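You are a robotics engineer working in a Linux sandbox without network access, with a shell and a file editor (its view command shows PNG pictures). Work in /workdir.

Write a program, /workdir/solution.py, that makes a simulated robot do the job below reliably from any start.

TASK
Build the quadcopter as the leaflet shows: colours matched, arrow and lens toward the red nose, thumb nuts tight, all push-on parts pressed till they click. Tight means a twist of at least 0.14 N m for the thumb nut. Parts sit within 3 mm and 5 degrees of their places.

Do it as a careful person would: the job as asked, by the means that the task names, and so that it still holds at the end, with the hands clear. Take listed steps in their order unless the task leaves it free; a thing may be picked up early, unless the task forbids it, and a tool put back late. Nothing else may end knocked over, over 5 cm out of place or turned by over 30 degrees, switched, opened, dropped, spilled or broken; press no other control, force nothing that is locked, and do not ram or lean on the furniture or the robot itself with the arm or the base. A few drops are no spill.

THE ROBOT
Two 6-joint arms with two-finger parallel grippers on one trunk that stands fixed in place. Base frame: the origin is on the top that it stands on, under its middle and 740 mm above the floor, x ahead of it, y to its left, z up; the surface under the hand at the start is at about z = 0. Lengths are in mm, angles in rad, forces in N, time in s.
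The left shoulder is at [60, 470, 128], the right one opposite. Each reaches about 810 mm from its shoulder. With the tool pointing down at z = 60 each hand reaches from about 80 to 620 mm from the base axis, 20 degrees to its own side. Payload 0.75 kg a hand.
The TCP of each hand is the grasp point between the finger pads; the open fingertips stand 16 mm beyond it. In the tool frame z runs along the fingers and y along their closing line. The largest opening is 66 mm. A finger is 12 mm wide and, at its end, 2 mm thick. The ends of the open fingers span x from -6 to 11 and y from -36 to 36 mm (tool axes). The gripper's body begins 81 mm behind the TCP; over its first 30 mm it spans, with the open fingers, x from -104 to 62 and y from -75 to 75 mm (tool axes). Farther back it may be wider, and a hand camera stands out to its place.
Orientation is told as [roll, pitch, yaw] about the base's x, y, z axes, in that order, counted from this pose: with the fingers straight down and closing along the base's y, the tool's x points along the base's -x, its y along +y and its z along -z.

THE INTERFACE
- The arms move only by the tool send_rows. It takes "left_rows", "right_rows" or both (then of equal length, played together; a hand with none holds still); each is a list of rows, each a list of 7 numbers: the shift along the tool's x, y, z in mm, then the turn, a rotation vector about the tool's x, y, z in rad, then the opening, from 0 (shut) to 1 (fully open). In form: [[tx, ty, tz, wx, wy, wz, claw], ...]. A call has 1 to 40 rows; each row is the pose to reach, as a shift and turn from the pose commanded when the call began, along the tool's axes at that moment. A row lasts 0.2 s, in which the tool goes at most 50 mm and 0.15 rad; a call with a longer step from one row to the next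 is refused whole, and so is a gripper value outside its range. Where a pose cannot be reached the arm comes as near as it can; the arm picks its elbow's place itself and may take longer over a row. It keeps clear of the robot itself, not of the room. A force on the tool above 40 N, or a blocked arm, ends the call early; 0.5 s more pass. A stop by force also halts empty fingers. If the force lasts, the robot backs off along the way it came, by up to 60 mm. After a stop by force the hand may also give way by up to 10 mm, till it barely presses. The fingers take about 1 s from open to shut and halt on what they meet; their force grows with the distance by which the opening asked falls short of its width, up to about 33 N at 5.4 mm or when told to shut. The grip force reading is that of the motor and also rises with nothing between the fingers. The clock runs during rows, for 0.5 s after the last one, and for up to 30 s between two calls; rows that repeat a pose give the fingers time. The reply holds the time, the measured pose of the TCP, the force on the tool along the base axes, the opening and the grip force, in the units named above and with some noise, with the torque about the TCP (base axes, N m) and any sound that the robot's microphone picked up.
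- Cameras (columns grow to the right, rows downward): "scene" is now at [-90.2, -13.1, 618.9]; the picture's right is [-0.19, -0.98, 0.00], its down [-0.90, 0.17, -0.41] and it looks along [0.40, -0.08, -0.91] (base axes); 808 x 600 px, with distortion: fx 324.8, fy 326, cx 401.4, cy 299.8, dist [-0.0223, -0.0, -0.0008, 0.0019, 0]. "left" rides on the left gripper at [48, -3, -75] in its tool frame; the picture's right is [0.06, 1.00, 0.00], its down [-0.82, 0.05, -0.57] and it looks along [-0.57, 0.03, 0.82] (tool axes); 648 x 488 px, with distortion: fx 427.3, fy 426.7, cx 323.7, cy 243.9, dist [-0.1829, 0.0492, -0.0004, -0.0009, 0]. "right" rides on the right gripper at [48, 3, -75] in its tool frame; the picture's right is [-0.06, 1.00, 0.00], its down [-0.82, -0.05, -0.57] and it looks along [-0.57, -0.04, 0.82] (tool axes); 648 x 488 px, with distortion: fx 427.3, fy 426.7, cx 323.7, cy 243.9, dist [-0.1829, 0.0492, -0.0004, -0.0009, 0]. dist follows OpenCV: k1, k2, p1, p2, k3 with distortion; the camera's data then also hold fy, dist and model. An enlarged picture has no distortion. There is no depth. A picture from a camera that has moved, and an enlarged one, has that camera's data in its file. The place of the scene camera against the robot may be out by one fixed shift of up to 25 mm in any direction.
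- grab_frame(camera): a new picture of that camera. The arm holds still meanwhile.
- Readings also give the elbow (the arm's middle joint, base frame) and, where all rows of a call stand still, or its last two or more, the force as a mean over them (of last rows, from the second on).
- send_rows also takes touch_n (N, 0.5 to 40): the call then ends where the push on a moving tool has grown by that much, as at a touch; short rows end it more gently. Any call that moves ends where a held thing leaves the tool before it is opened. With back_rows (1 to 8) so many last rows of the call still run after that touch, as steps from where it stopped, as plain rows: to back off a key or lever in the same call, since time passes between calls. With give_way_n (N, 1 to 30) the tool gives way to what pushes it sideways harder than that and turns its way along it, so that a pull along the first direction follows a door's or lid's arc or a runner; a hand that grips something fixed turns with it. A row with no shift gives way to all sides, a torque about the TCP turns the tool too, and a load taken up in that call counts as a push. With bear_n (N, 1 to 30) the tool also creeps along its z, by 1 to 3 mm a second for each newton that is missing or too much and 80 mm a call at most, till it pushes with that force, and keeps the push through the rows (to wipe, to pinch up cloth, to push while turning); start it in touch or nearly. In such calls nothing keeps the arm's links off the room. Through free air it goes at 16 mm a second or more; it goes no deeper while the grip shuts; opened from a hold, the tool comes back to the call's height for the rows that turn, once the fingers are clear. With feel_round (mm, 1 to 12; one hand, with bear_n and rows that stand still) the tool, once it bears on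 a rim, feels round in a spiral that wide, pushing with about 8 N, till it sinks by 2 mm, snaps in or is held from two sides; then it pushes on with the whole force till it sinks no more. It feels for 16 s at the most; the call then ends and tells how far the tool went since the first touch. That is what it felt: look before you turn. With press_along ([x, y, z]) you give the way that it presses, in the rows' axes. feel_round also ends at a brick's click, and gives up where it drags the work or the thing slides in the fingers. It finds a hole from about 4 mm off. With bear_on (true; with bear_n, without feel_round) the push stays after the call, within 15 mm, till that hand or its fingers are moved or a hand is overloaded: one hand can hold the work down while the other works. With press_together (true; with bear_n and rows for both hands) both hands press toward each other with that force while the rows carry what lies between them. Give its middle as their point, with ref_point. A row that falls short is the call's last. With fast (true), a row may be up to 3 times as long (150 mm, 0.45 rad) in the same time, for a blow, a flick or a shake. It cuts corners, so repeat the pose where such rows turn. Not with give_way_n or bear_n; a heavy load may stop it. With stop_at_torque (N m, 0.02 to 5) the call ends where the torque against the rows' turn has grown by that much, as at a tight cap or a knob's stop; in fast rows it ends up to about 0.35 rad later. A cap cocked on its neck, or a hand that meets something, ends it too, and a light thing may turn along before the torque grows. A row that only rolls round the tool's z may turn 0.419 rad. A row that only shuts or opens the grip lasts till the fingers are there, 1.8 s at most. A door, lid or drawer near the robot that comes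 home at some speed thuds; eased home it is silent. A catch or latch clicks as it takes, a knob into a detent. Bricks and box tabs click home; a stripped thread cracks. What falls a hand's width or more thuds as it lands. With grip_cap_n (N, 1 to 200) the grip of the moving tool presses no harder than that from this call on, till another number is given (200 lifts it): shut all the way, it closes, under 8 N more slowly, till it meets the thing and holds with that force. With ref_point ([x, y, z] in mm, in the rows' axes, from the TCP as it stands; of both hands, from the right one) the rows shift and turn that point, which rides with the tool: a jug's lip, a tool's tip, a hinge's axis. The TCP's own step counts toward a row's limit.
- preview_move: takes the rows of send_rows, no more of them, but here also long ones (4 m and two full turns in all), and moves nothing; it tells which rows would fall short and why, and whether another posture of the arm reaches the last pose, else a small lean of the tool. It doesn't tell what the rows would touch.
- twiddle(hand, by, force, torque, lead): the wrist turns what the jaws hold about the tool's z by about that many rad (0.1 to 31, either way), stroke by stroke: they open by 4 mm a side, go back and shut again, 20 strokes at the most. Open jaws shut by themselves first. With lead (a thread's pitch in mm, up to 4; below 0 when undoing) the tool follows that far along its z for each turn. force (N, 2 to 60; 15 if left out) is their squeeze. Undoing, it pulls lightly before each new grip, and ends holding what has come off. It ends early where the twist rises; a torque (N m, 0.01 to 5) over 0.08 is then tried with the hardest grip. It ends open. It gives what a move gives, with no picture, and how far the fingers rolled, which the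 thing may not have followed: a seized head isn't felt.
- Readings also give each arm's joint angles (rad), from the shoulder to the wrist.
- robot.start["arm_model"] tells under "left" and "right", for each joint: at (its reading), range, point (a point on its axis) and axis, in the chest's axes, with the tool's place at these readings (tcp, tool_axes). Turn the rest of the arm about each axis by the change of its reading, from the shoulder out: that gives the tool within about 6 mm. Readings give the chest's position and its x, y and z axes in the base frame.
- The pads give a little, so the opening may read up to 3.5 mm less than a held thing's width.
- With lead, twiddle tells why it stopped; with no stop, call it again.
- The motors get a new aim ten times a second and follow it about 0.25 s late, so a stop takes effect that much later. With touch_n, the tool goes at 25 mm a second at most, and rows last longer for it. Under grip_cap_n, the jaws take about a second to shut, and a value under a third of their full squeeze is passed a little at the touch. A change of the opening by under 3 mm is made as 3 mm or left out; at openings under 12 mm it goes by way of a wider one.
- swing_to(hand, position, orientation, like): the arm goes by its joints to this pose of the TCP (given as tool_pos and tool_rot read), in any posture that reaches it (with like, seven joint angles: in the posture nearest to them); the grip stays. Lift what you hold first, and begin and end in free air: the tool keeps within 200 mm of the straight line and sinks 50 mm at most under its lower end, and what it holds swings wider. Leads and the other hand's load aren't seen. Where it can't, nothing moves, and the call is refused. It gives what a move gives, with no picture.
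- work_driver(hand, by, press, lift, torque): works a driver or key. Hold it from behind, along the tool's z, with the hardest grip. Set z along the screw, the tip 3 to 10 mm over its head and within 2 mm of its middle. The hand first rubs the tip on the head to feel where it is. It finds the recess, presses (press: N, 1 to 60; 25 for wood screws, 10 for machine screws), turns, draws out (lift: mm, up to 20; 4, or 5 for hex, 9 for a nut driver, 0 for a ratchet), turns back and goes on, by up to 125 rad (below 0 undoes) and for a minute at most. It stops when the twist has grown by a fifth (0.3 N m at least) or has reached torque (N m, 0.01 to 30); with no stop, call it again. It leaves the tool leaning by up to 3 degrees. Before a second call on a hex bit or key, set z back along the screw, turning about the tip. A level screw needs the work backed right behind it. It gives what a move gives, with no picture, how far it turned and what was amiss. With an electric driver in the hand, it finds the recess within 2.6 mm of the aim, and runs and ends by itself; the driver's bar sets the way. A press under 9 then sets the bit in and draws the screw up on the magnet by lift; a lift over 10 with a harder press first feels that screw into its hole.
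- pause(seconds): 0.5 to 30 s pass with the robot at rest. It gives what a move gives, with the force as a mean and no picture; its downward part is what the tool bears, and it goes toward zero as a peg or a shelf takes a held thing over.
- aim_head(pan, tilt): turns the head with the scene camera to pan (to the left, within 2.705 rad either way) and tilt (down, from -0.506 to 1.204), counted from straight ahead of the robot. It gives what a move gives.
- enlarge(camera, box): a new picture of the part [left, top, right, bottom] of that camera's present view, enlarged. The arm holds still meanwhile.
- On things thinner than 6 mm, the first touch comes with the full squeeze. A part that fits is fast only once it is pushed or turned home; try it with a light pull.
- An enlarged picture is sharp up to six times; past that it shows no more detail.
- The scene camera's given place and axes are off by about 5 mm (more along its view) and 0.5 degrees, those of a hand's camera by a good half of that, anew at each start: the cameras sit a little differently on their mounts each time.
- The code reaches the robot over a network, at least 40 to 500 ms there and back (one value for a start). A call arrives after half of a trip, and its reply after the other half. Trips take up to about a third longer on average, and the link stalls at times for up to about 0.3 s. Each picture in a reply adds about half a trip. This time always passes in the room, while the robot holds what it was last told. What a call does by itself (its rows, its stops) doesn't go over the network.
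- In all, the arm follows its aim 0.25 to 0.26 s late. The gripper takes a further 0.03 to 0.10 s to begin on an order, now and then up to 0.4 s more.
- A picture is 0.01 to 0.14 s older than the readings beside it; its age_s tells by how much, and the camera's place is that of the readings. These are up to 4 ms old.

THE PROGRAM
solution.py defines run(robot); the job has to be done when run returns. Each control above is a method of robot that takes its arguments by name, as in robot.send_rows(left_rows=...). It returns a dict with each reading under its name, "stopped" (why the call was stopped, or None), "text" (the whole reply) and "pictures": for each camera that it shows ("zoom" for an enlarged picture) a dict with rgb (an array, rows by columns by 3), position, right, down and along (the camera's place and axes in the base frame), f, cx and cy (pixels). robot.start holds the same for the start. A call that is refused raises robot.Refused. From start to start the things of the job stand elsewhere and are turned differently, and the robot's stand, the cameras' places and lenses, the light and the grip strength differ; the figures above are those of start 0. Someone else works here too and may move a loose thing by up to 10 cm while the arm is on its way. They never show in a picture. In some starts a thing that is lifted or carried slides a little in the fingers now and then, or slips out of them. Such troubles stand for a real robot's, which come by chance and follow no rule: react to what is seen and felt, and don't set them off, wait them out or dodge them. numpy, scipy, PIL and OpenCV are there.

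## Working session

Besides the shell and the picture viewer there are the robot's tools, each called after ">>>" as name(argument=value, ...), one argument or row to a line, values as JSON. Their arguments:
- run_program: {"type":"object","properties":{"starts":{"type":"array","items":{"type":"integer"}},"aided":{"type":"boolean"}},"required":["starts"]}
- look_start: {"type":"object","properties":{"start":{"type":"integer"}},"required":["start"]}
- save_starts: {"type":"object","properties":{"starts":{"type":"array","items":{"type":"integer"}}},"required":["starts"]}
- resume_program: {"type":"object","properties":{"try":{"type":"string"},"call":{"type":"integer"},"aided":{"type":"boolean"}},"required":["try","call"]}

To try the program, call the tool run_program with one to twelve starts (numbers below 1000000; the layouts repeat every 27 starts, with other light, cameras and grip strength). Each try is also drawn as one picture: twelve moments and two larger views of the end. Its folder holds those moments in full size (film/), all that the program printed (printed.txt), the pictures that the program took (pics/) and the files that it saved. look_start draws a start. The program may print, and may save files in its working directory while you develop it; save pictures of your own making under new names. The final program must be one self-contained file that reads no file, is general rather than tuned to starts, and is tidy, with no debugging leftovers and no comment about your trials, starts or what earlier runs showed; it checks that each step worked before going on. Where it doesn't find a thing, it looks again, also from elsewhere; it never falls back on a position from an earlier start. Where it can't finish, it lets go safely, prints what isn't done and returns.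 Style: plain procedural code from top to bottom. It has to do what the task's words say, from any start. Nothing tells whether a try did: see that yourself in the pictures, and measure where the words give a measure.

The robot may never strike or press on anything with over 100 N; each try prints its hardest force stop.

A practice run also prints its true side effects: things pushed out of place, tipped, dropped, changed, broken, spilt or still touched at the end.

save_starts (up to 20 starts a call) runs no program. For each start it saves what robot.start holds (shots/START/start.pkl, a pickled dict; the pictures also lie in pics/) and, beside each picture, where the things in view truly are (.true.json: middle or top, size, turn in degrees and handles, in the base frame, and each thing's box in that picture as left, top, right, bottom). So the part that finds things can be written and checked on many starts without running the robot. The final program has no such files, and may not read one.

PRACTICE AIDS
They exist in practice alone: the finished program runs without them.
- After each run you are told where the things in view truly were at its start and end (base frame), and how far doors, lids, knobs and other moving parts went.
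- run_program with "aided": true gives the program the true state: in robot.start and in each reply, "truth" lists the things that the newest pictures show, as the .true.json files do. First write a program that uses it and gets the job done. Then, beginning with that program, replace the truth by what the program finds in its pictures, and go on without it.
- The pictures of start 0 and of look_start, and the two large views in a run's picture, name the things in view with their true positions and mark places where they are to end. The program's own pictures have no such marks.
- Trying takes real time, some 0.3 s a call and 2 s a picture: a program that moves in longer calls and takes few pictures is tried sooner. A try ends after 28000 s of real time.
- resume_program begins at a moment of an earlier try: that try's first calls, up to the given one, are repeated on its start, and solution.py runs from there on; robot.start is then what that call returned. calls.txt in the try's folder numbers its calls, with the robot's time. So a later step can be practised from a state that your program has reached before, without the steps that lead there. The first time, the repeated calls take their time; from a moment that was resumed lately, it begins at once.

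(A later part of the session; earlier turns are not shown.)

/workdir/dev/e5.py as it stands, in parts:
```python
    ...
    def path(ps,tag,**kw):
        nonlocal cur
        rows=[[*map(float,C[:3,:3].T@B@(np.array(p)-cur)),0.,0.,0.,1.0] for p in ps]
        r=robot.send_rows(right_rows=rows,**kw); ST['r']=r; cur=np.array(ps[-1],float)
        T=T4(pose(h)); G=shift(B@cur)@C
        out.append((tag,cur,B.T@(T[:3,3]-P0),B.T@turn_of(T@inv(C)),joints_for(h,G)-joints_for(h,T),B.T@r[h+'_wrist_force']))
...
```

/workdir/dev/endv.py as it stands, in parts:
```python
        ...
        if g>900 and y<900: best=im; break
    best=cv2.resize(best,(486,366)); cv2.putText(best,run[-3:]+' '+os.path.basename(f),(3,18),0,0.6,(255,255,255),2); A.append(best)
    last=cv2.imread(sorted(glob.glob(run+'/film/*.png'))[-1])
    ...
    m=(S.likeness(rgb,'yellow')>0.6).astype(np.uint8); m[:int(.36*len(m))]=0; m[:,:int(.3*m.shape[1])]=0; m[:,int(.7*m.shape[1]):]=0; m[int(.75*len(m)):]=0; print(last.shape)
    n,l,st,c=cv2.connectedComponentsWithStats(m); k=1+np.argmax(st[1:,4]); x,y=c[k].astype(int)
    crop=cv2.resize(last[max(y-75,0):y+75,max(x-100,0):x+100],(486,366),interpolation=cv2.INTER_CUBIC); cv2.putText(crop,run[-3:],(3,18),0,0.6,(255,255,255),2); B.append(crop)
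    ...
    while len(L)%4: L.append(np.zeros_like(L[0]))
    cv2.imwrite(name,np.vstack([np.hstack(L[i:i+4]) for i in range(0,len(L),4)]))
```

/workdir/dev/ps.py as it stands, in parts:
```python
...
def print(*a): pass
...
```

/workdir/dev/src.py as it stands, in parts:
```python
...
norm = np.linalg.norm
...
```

```bash
cd /workdir/dev; python - <<'E'
t=open('endv.py').read()
t=t.replace("n,l,st,c=cv2.connectedComponentsWithStats(m); k=1+np.argmax(st[1:,4]); x,y=c[k].astype(int)","n,l,st,c=cv2.connectedComponentsWithStats(m); x,y=c[1+np.argmax(st[1:,4])].astype(int) if n>1 else (320,200)")
t=t.replace("(486,366)","(324,244)").replace("%4","%6").replace("i+4","i+6").replace("len(L),4","len(L),6")
t+="\ncv2.imwrite('/tmp/a.png',np.vstack([cv2.imread('/tmp/a.png'),cv2.imread('/tmp/b.png')]))\n"
open('endv.py','w').write(t)
E
python endv.py 085 >/dev/null; grep -v -E "send_rows$|grab_frame$|enlarge$" ../runs/085_start164/calls.txt | head; cat > t93.py <<'E'
import numpy as np
D={159:((213,39,-173),(218,4),(216,21),[(148,-65),(129,89),(283,108),(302,-46)]),
160:((245,16,99),(210,11),(227,14),[(140,78),(293,102),(316,-51),(164,-76)]),
161:((212,6,-172),(217,-29),(214,-11),[(147,-97),(126,56),(281,77),(300,-77)]),
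162:((210,22,-168),(217,-13),(214,5),[(274,97)]),
163:((243,16,113),(211,2),(227,9),[(126,50),(186,-92),(329,-33),(269,110)]),
164:((254,12,110),(221,1),(238,6),[(139,53),(192,-93),(337,-42),(286,105)]),
165:((207,51,-166),(216,17),(212,34),[(268,129),(307,-21),(157,-60),(118,91)]),
166:((200,17,-75),(234,26),(217,22),[(122,76),(272,117),(312,-33),(162,-73)]),
167:((225,-20,9),(219,15),(222,-3),[(157,-92),(311,-67),(287,85),(133,61)]),
168:((213,5,-83),(247,10),(230,7),[(143,75),(163,-80),(317,-60),(298,94)]),
169:((241,24,174),(237,-10),(239,7),[(156,-62),(309,-78),(325,78),(170,92)]),
170:((186,8,-88),(221,9),(204,8),[(123,83),(129,-72),(284,-66),(279,89)])}
for s,(b,d,c,props) in D.items():
    a=np.radians(b[2]-90); u=np.array([np.cos(a),np.sin(a)]); R=np.array([u,[-u[1],u[0]]])
    o=np.mean([np.array(b[:2])-17.3*u,np.array(d)+17.6*u,c],0)
    P=(np.array(props)-o)@R.T
    print(s,np.round(np.linalg.norm(P-np.sign(P)*77.78,axis=1),1))
E
python t93.py
```

```text
159 [0.3 0.2 0.4 0.4]
160 [1.6 1.1 0.4 1.4]
161 [2.4 1.1 0.6 2.2]
162 [0.4]
163 [0.9 1.  0.8 1.2]
164 [0.9 0.8 1.9 2. ]
165 [0.7 1.9 2.  0.7]
166 [0.7 0.1 0.4 0.6]
167 [0.4 0.4 1.3 0.9]
168 [0.2 1.  0.6 0.4]
169 [2.5 0.9 1.8 0.6]
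170 [0.4 0.5 0.7 0.5]
```

View /tmp/a.png

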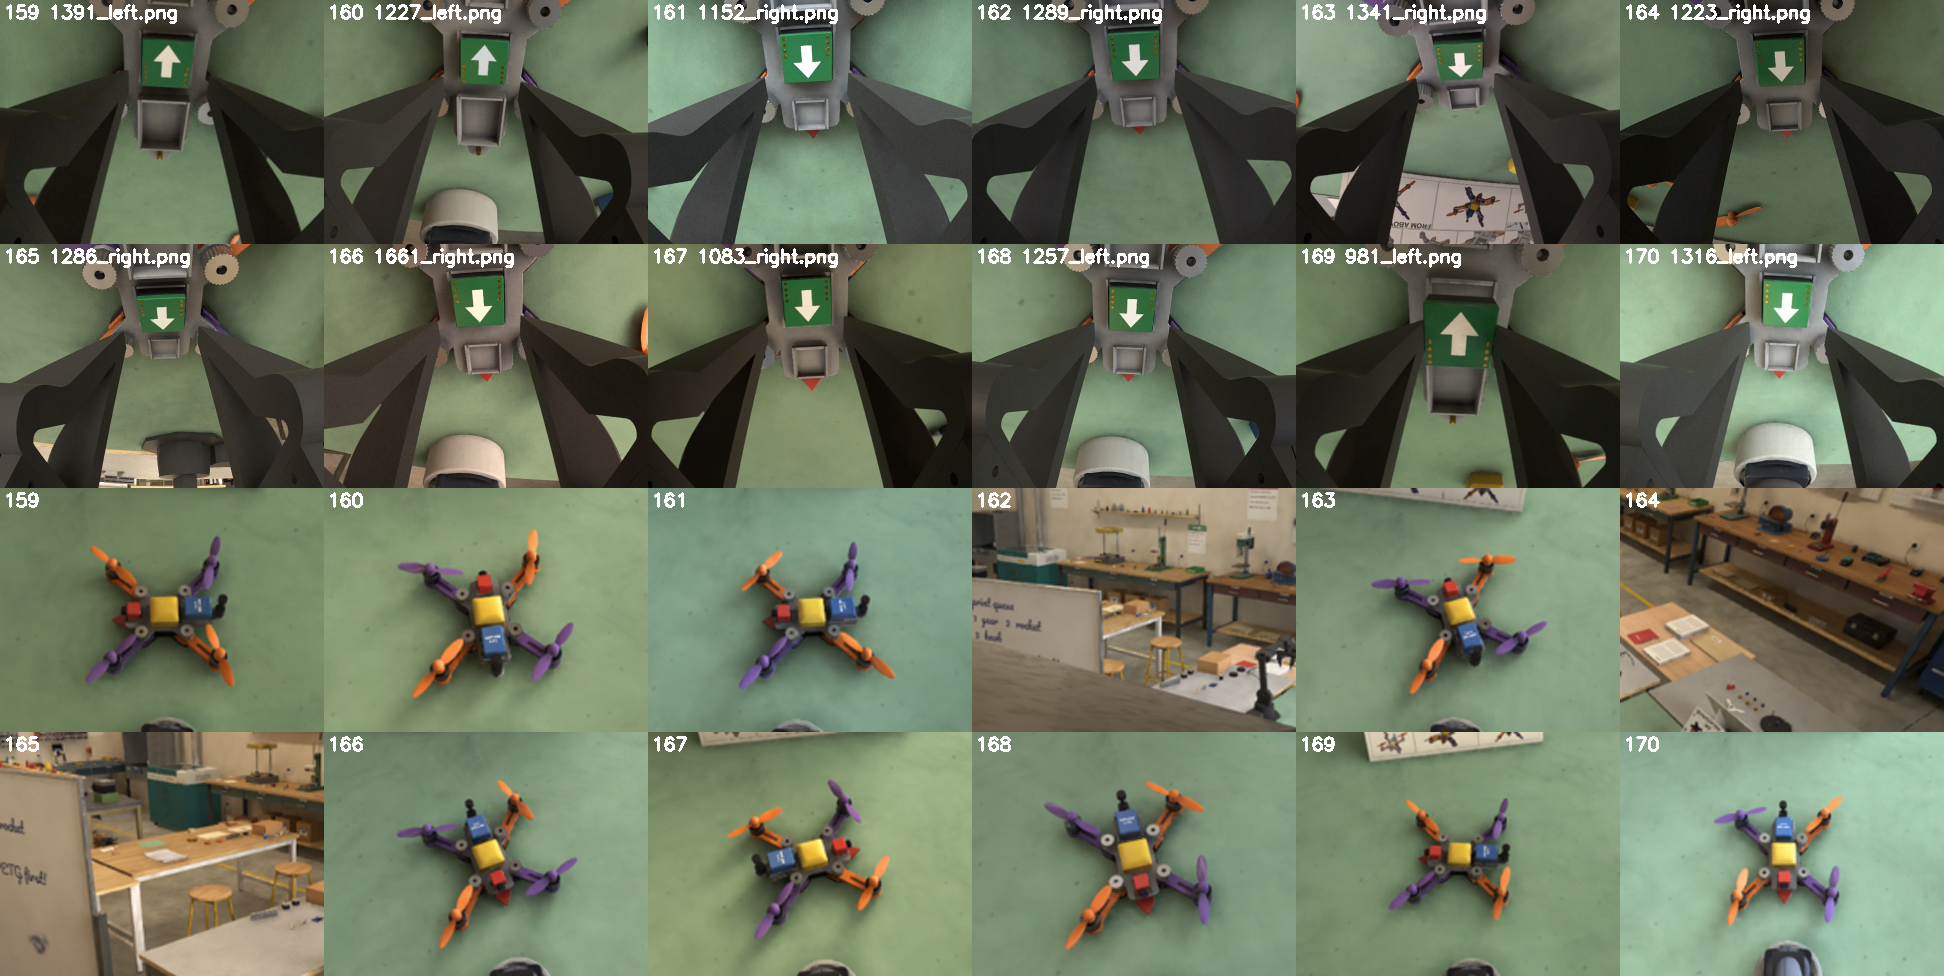

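```bash
cd /workdir/dev; python - <<'E'
import glob,cv2,numpy as np,os
rows=[]
def pics(run): return [f for f in sorted(glob.glob(f'/workdir/runs/{run}/pics/*.png'),key=lambda f:int(os.path.basename(f).split('_')[0])) if 'zoom' not in f]
def row(fs):
    ims=[]
    for f in fs:
        im=cv2.resize(cv2.imread(f),(240,180)); cv2.putText(im,f.split('/')[3][-3:]+' '+os.path.basename(f)[:6],(3,15),0,0.5,(255,255,255),1); ims.append(im)
    while len(ims)<8: ims.append(np.zeros_like(ims[0]))
    return np.hstack(ims)
for s in (162,164,165):
    fs=pics(f'085_start{s}')
    rows.append(row([fs[i] for i in (-25,-19,-15,-13,-9,-7,-3,-1)]))
fs=[f for f in pics('085_start164') if 1310<=int(os.path.basename(f).split('_')[0])<=1445]
print([os.path.basename(f) for f in fs])
for i in range(0,min(len(fs),24),8): rows.append(row(fs[i:i+8]))
cv2.imwrite('/tmp/m.png',np.vstack(rows))
E
```

```text
['1314_right.png', '1319_right.png', '1323_right.png', '1332_right.png', '1337_right.png', '1340_right.png', '1362_right.png', '1369_left.png', '1373_left.png', '1382_left.png', '1384_left.png', '1387_left.png', '1391_left.png', '1414_left.png', '1419_left.png', '1423_left.png', '1434_left.png', '1438_left.png']
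```

View /tmp/m.png

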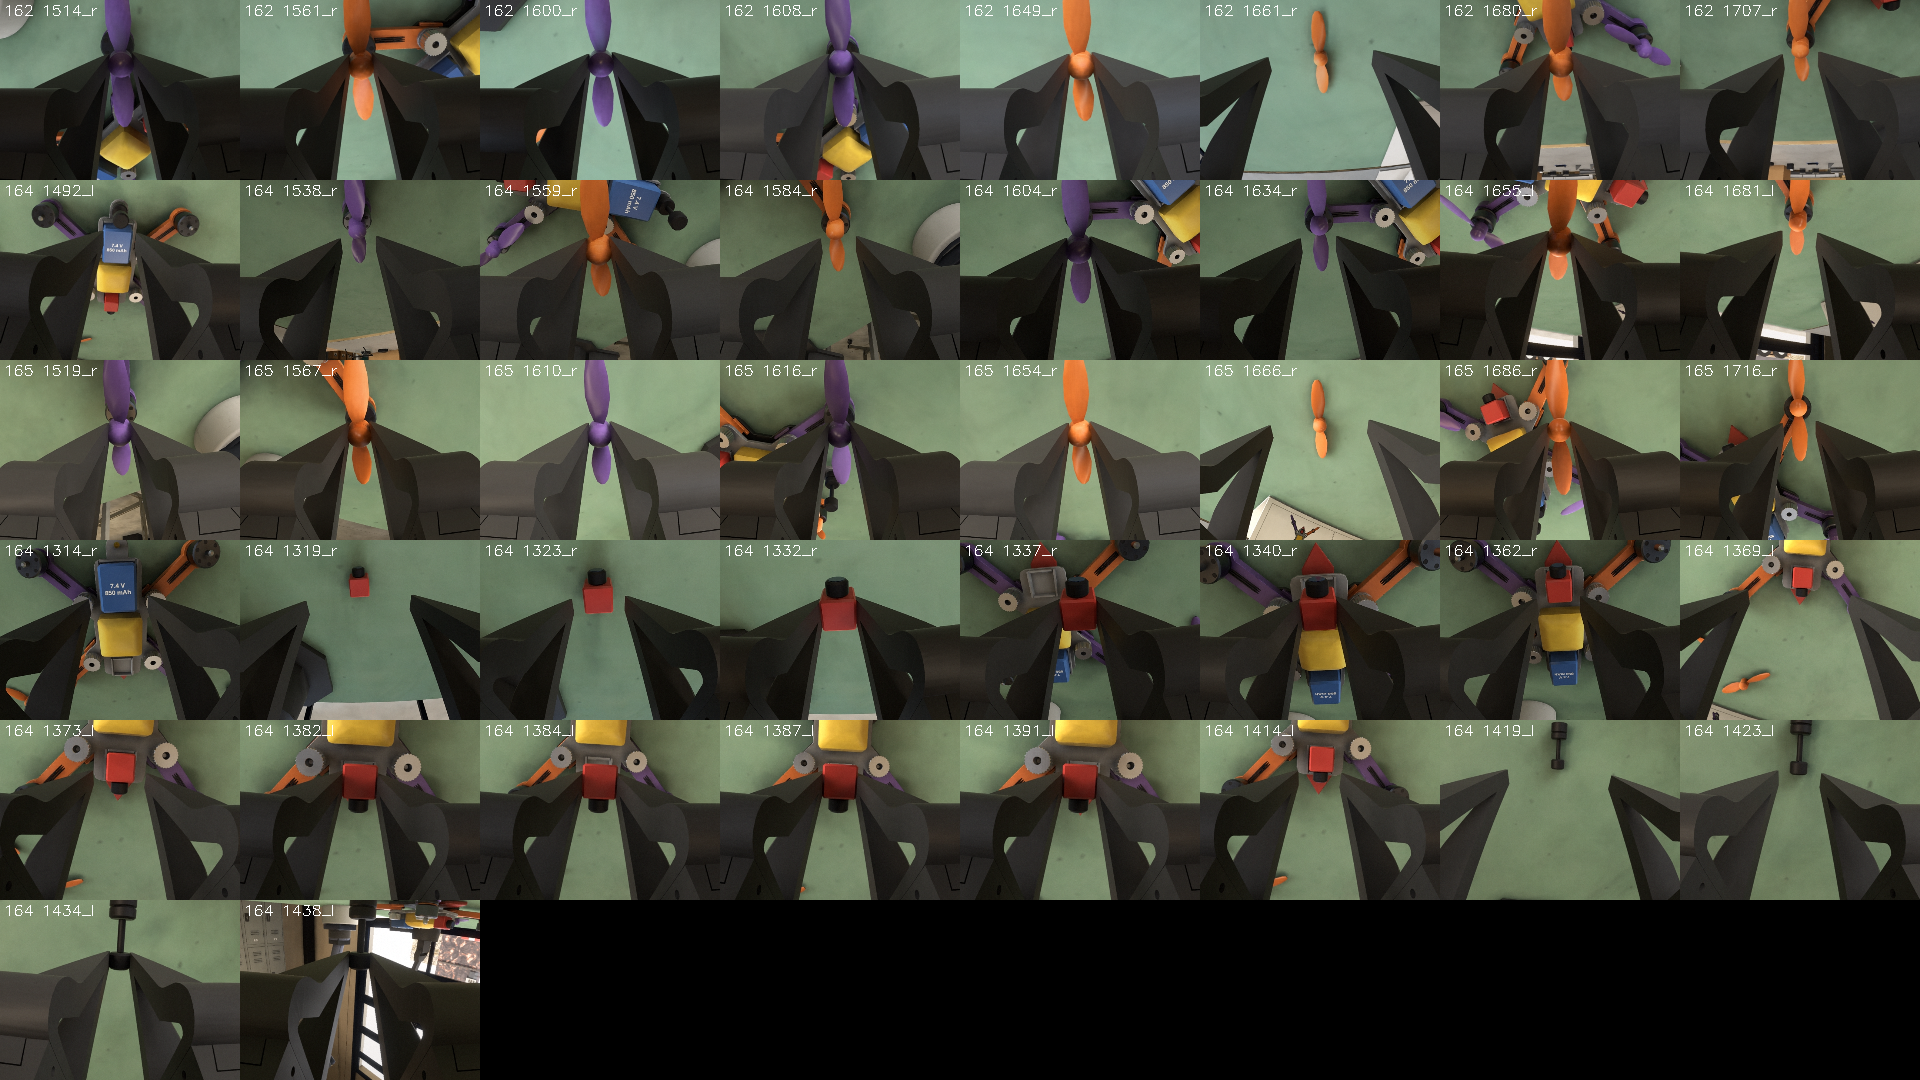

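```bash
cd /workdir/dev; python - <<'E'
import glob,cv2,numpy as np,os
fs=[f for f in sorted(glob.glob('/workdir/runs/085_start162/pics/*.png'),key=lambda f:int(os.path.basename(f).split('_')[0])) if 'zoom' not in f]
ims=[]
for i in (-29,-26,-24,-18,-12,-1):
    im=cv2.resize(cv2.imread(fs[i]),(324,244)); cv2.putText(im,os.path.basename(fs[i]),(3,15),0,0.5,(255,255,255),1); ims.append(im)
ims2=[]
for i in (-33,-32,-31,-30,-28,-20):
    im=cv2.resize(cv2.imread(fs[i]),(324,244)); cv2.putText(im,os.path.basename(fs[i]),(3,15),0,0.5,(255,255,255),1); ims2.append(im)
cv2.imwrite('/tmp/m.png',np.vstack([np.hstack(ims2),np.hstack(ims)]))
E
cmp /workdir/solution.py /workdir/runs/085_start170/solution.py && echo identical; tail -8 /workdir/solution.py; grep -n -i -E "open\(|pickle|truth|aided|debug|trial|start [0-9]" /workdir/solution.py | head
```

```text
identical
    undone = [kind for kind, corner in STEPS if not is_done(w, kind, corner)]
    print("Not done: " + ", ".join(undone) if undone else "The quadcopter is built.")


def run(robot):
    w = new_world(robot)
    build(w)
    finish(w)
```

View /tmp/m.png

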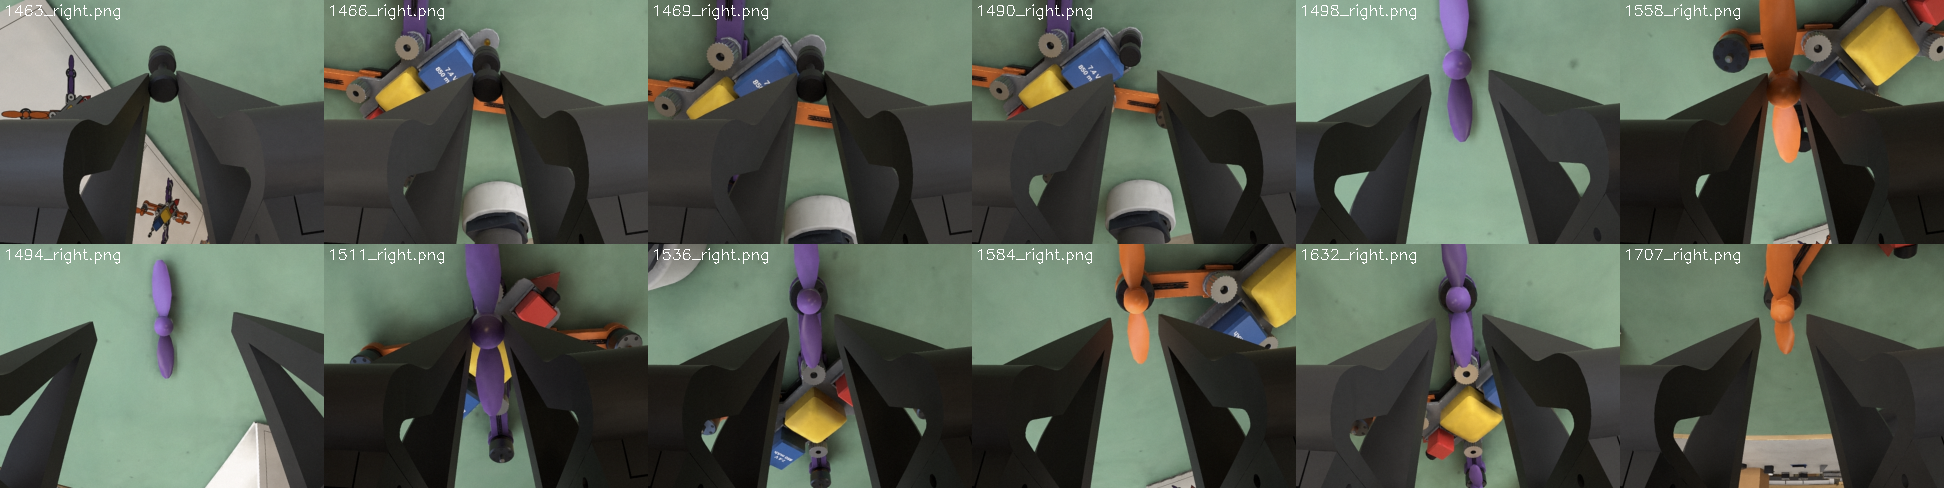

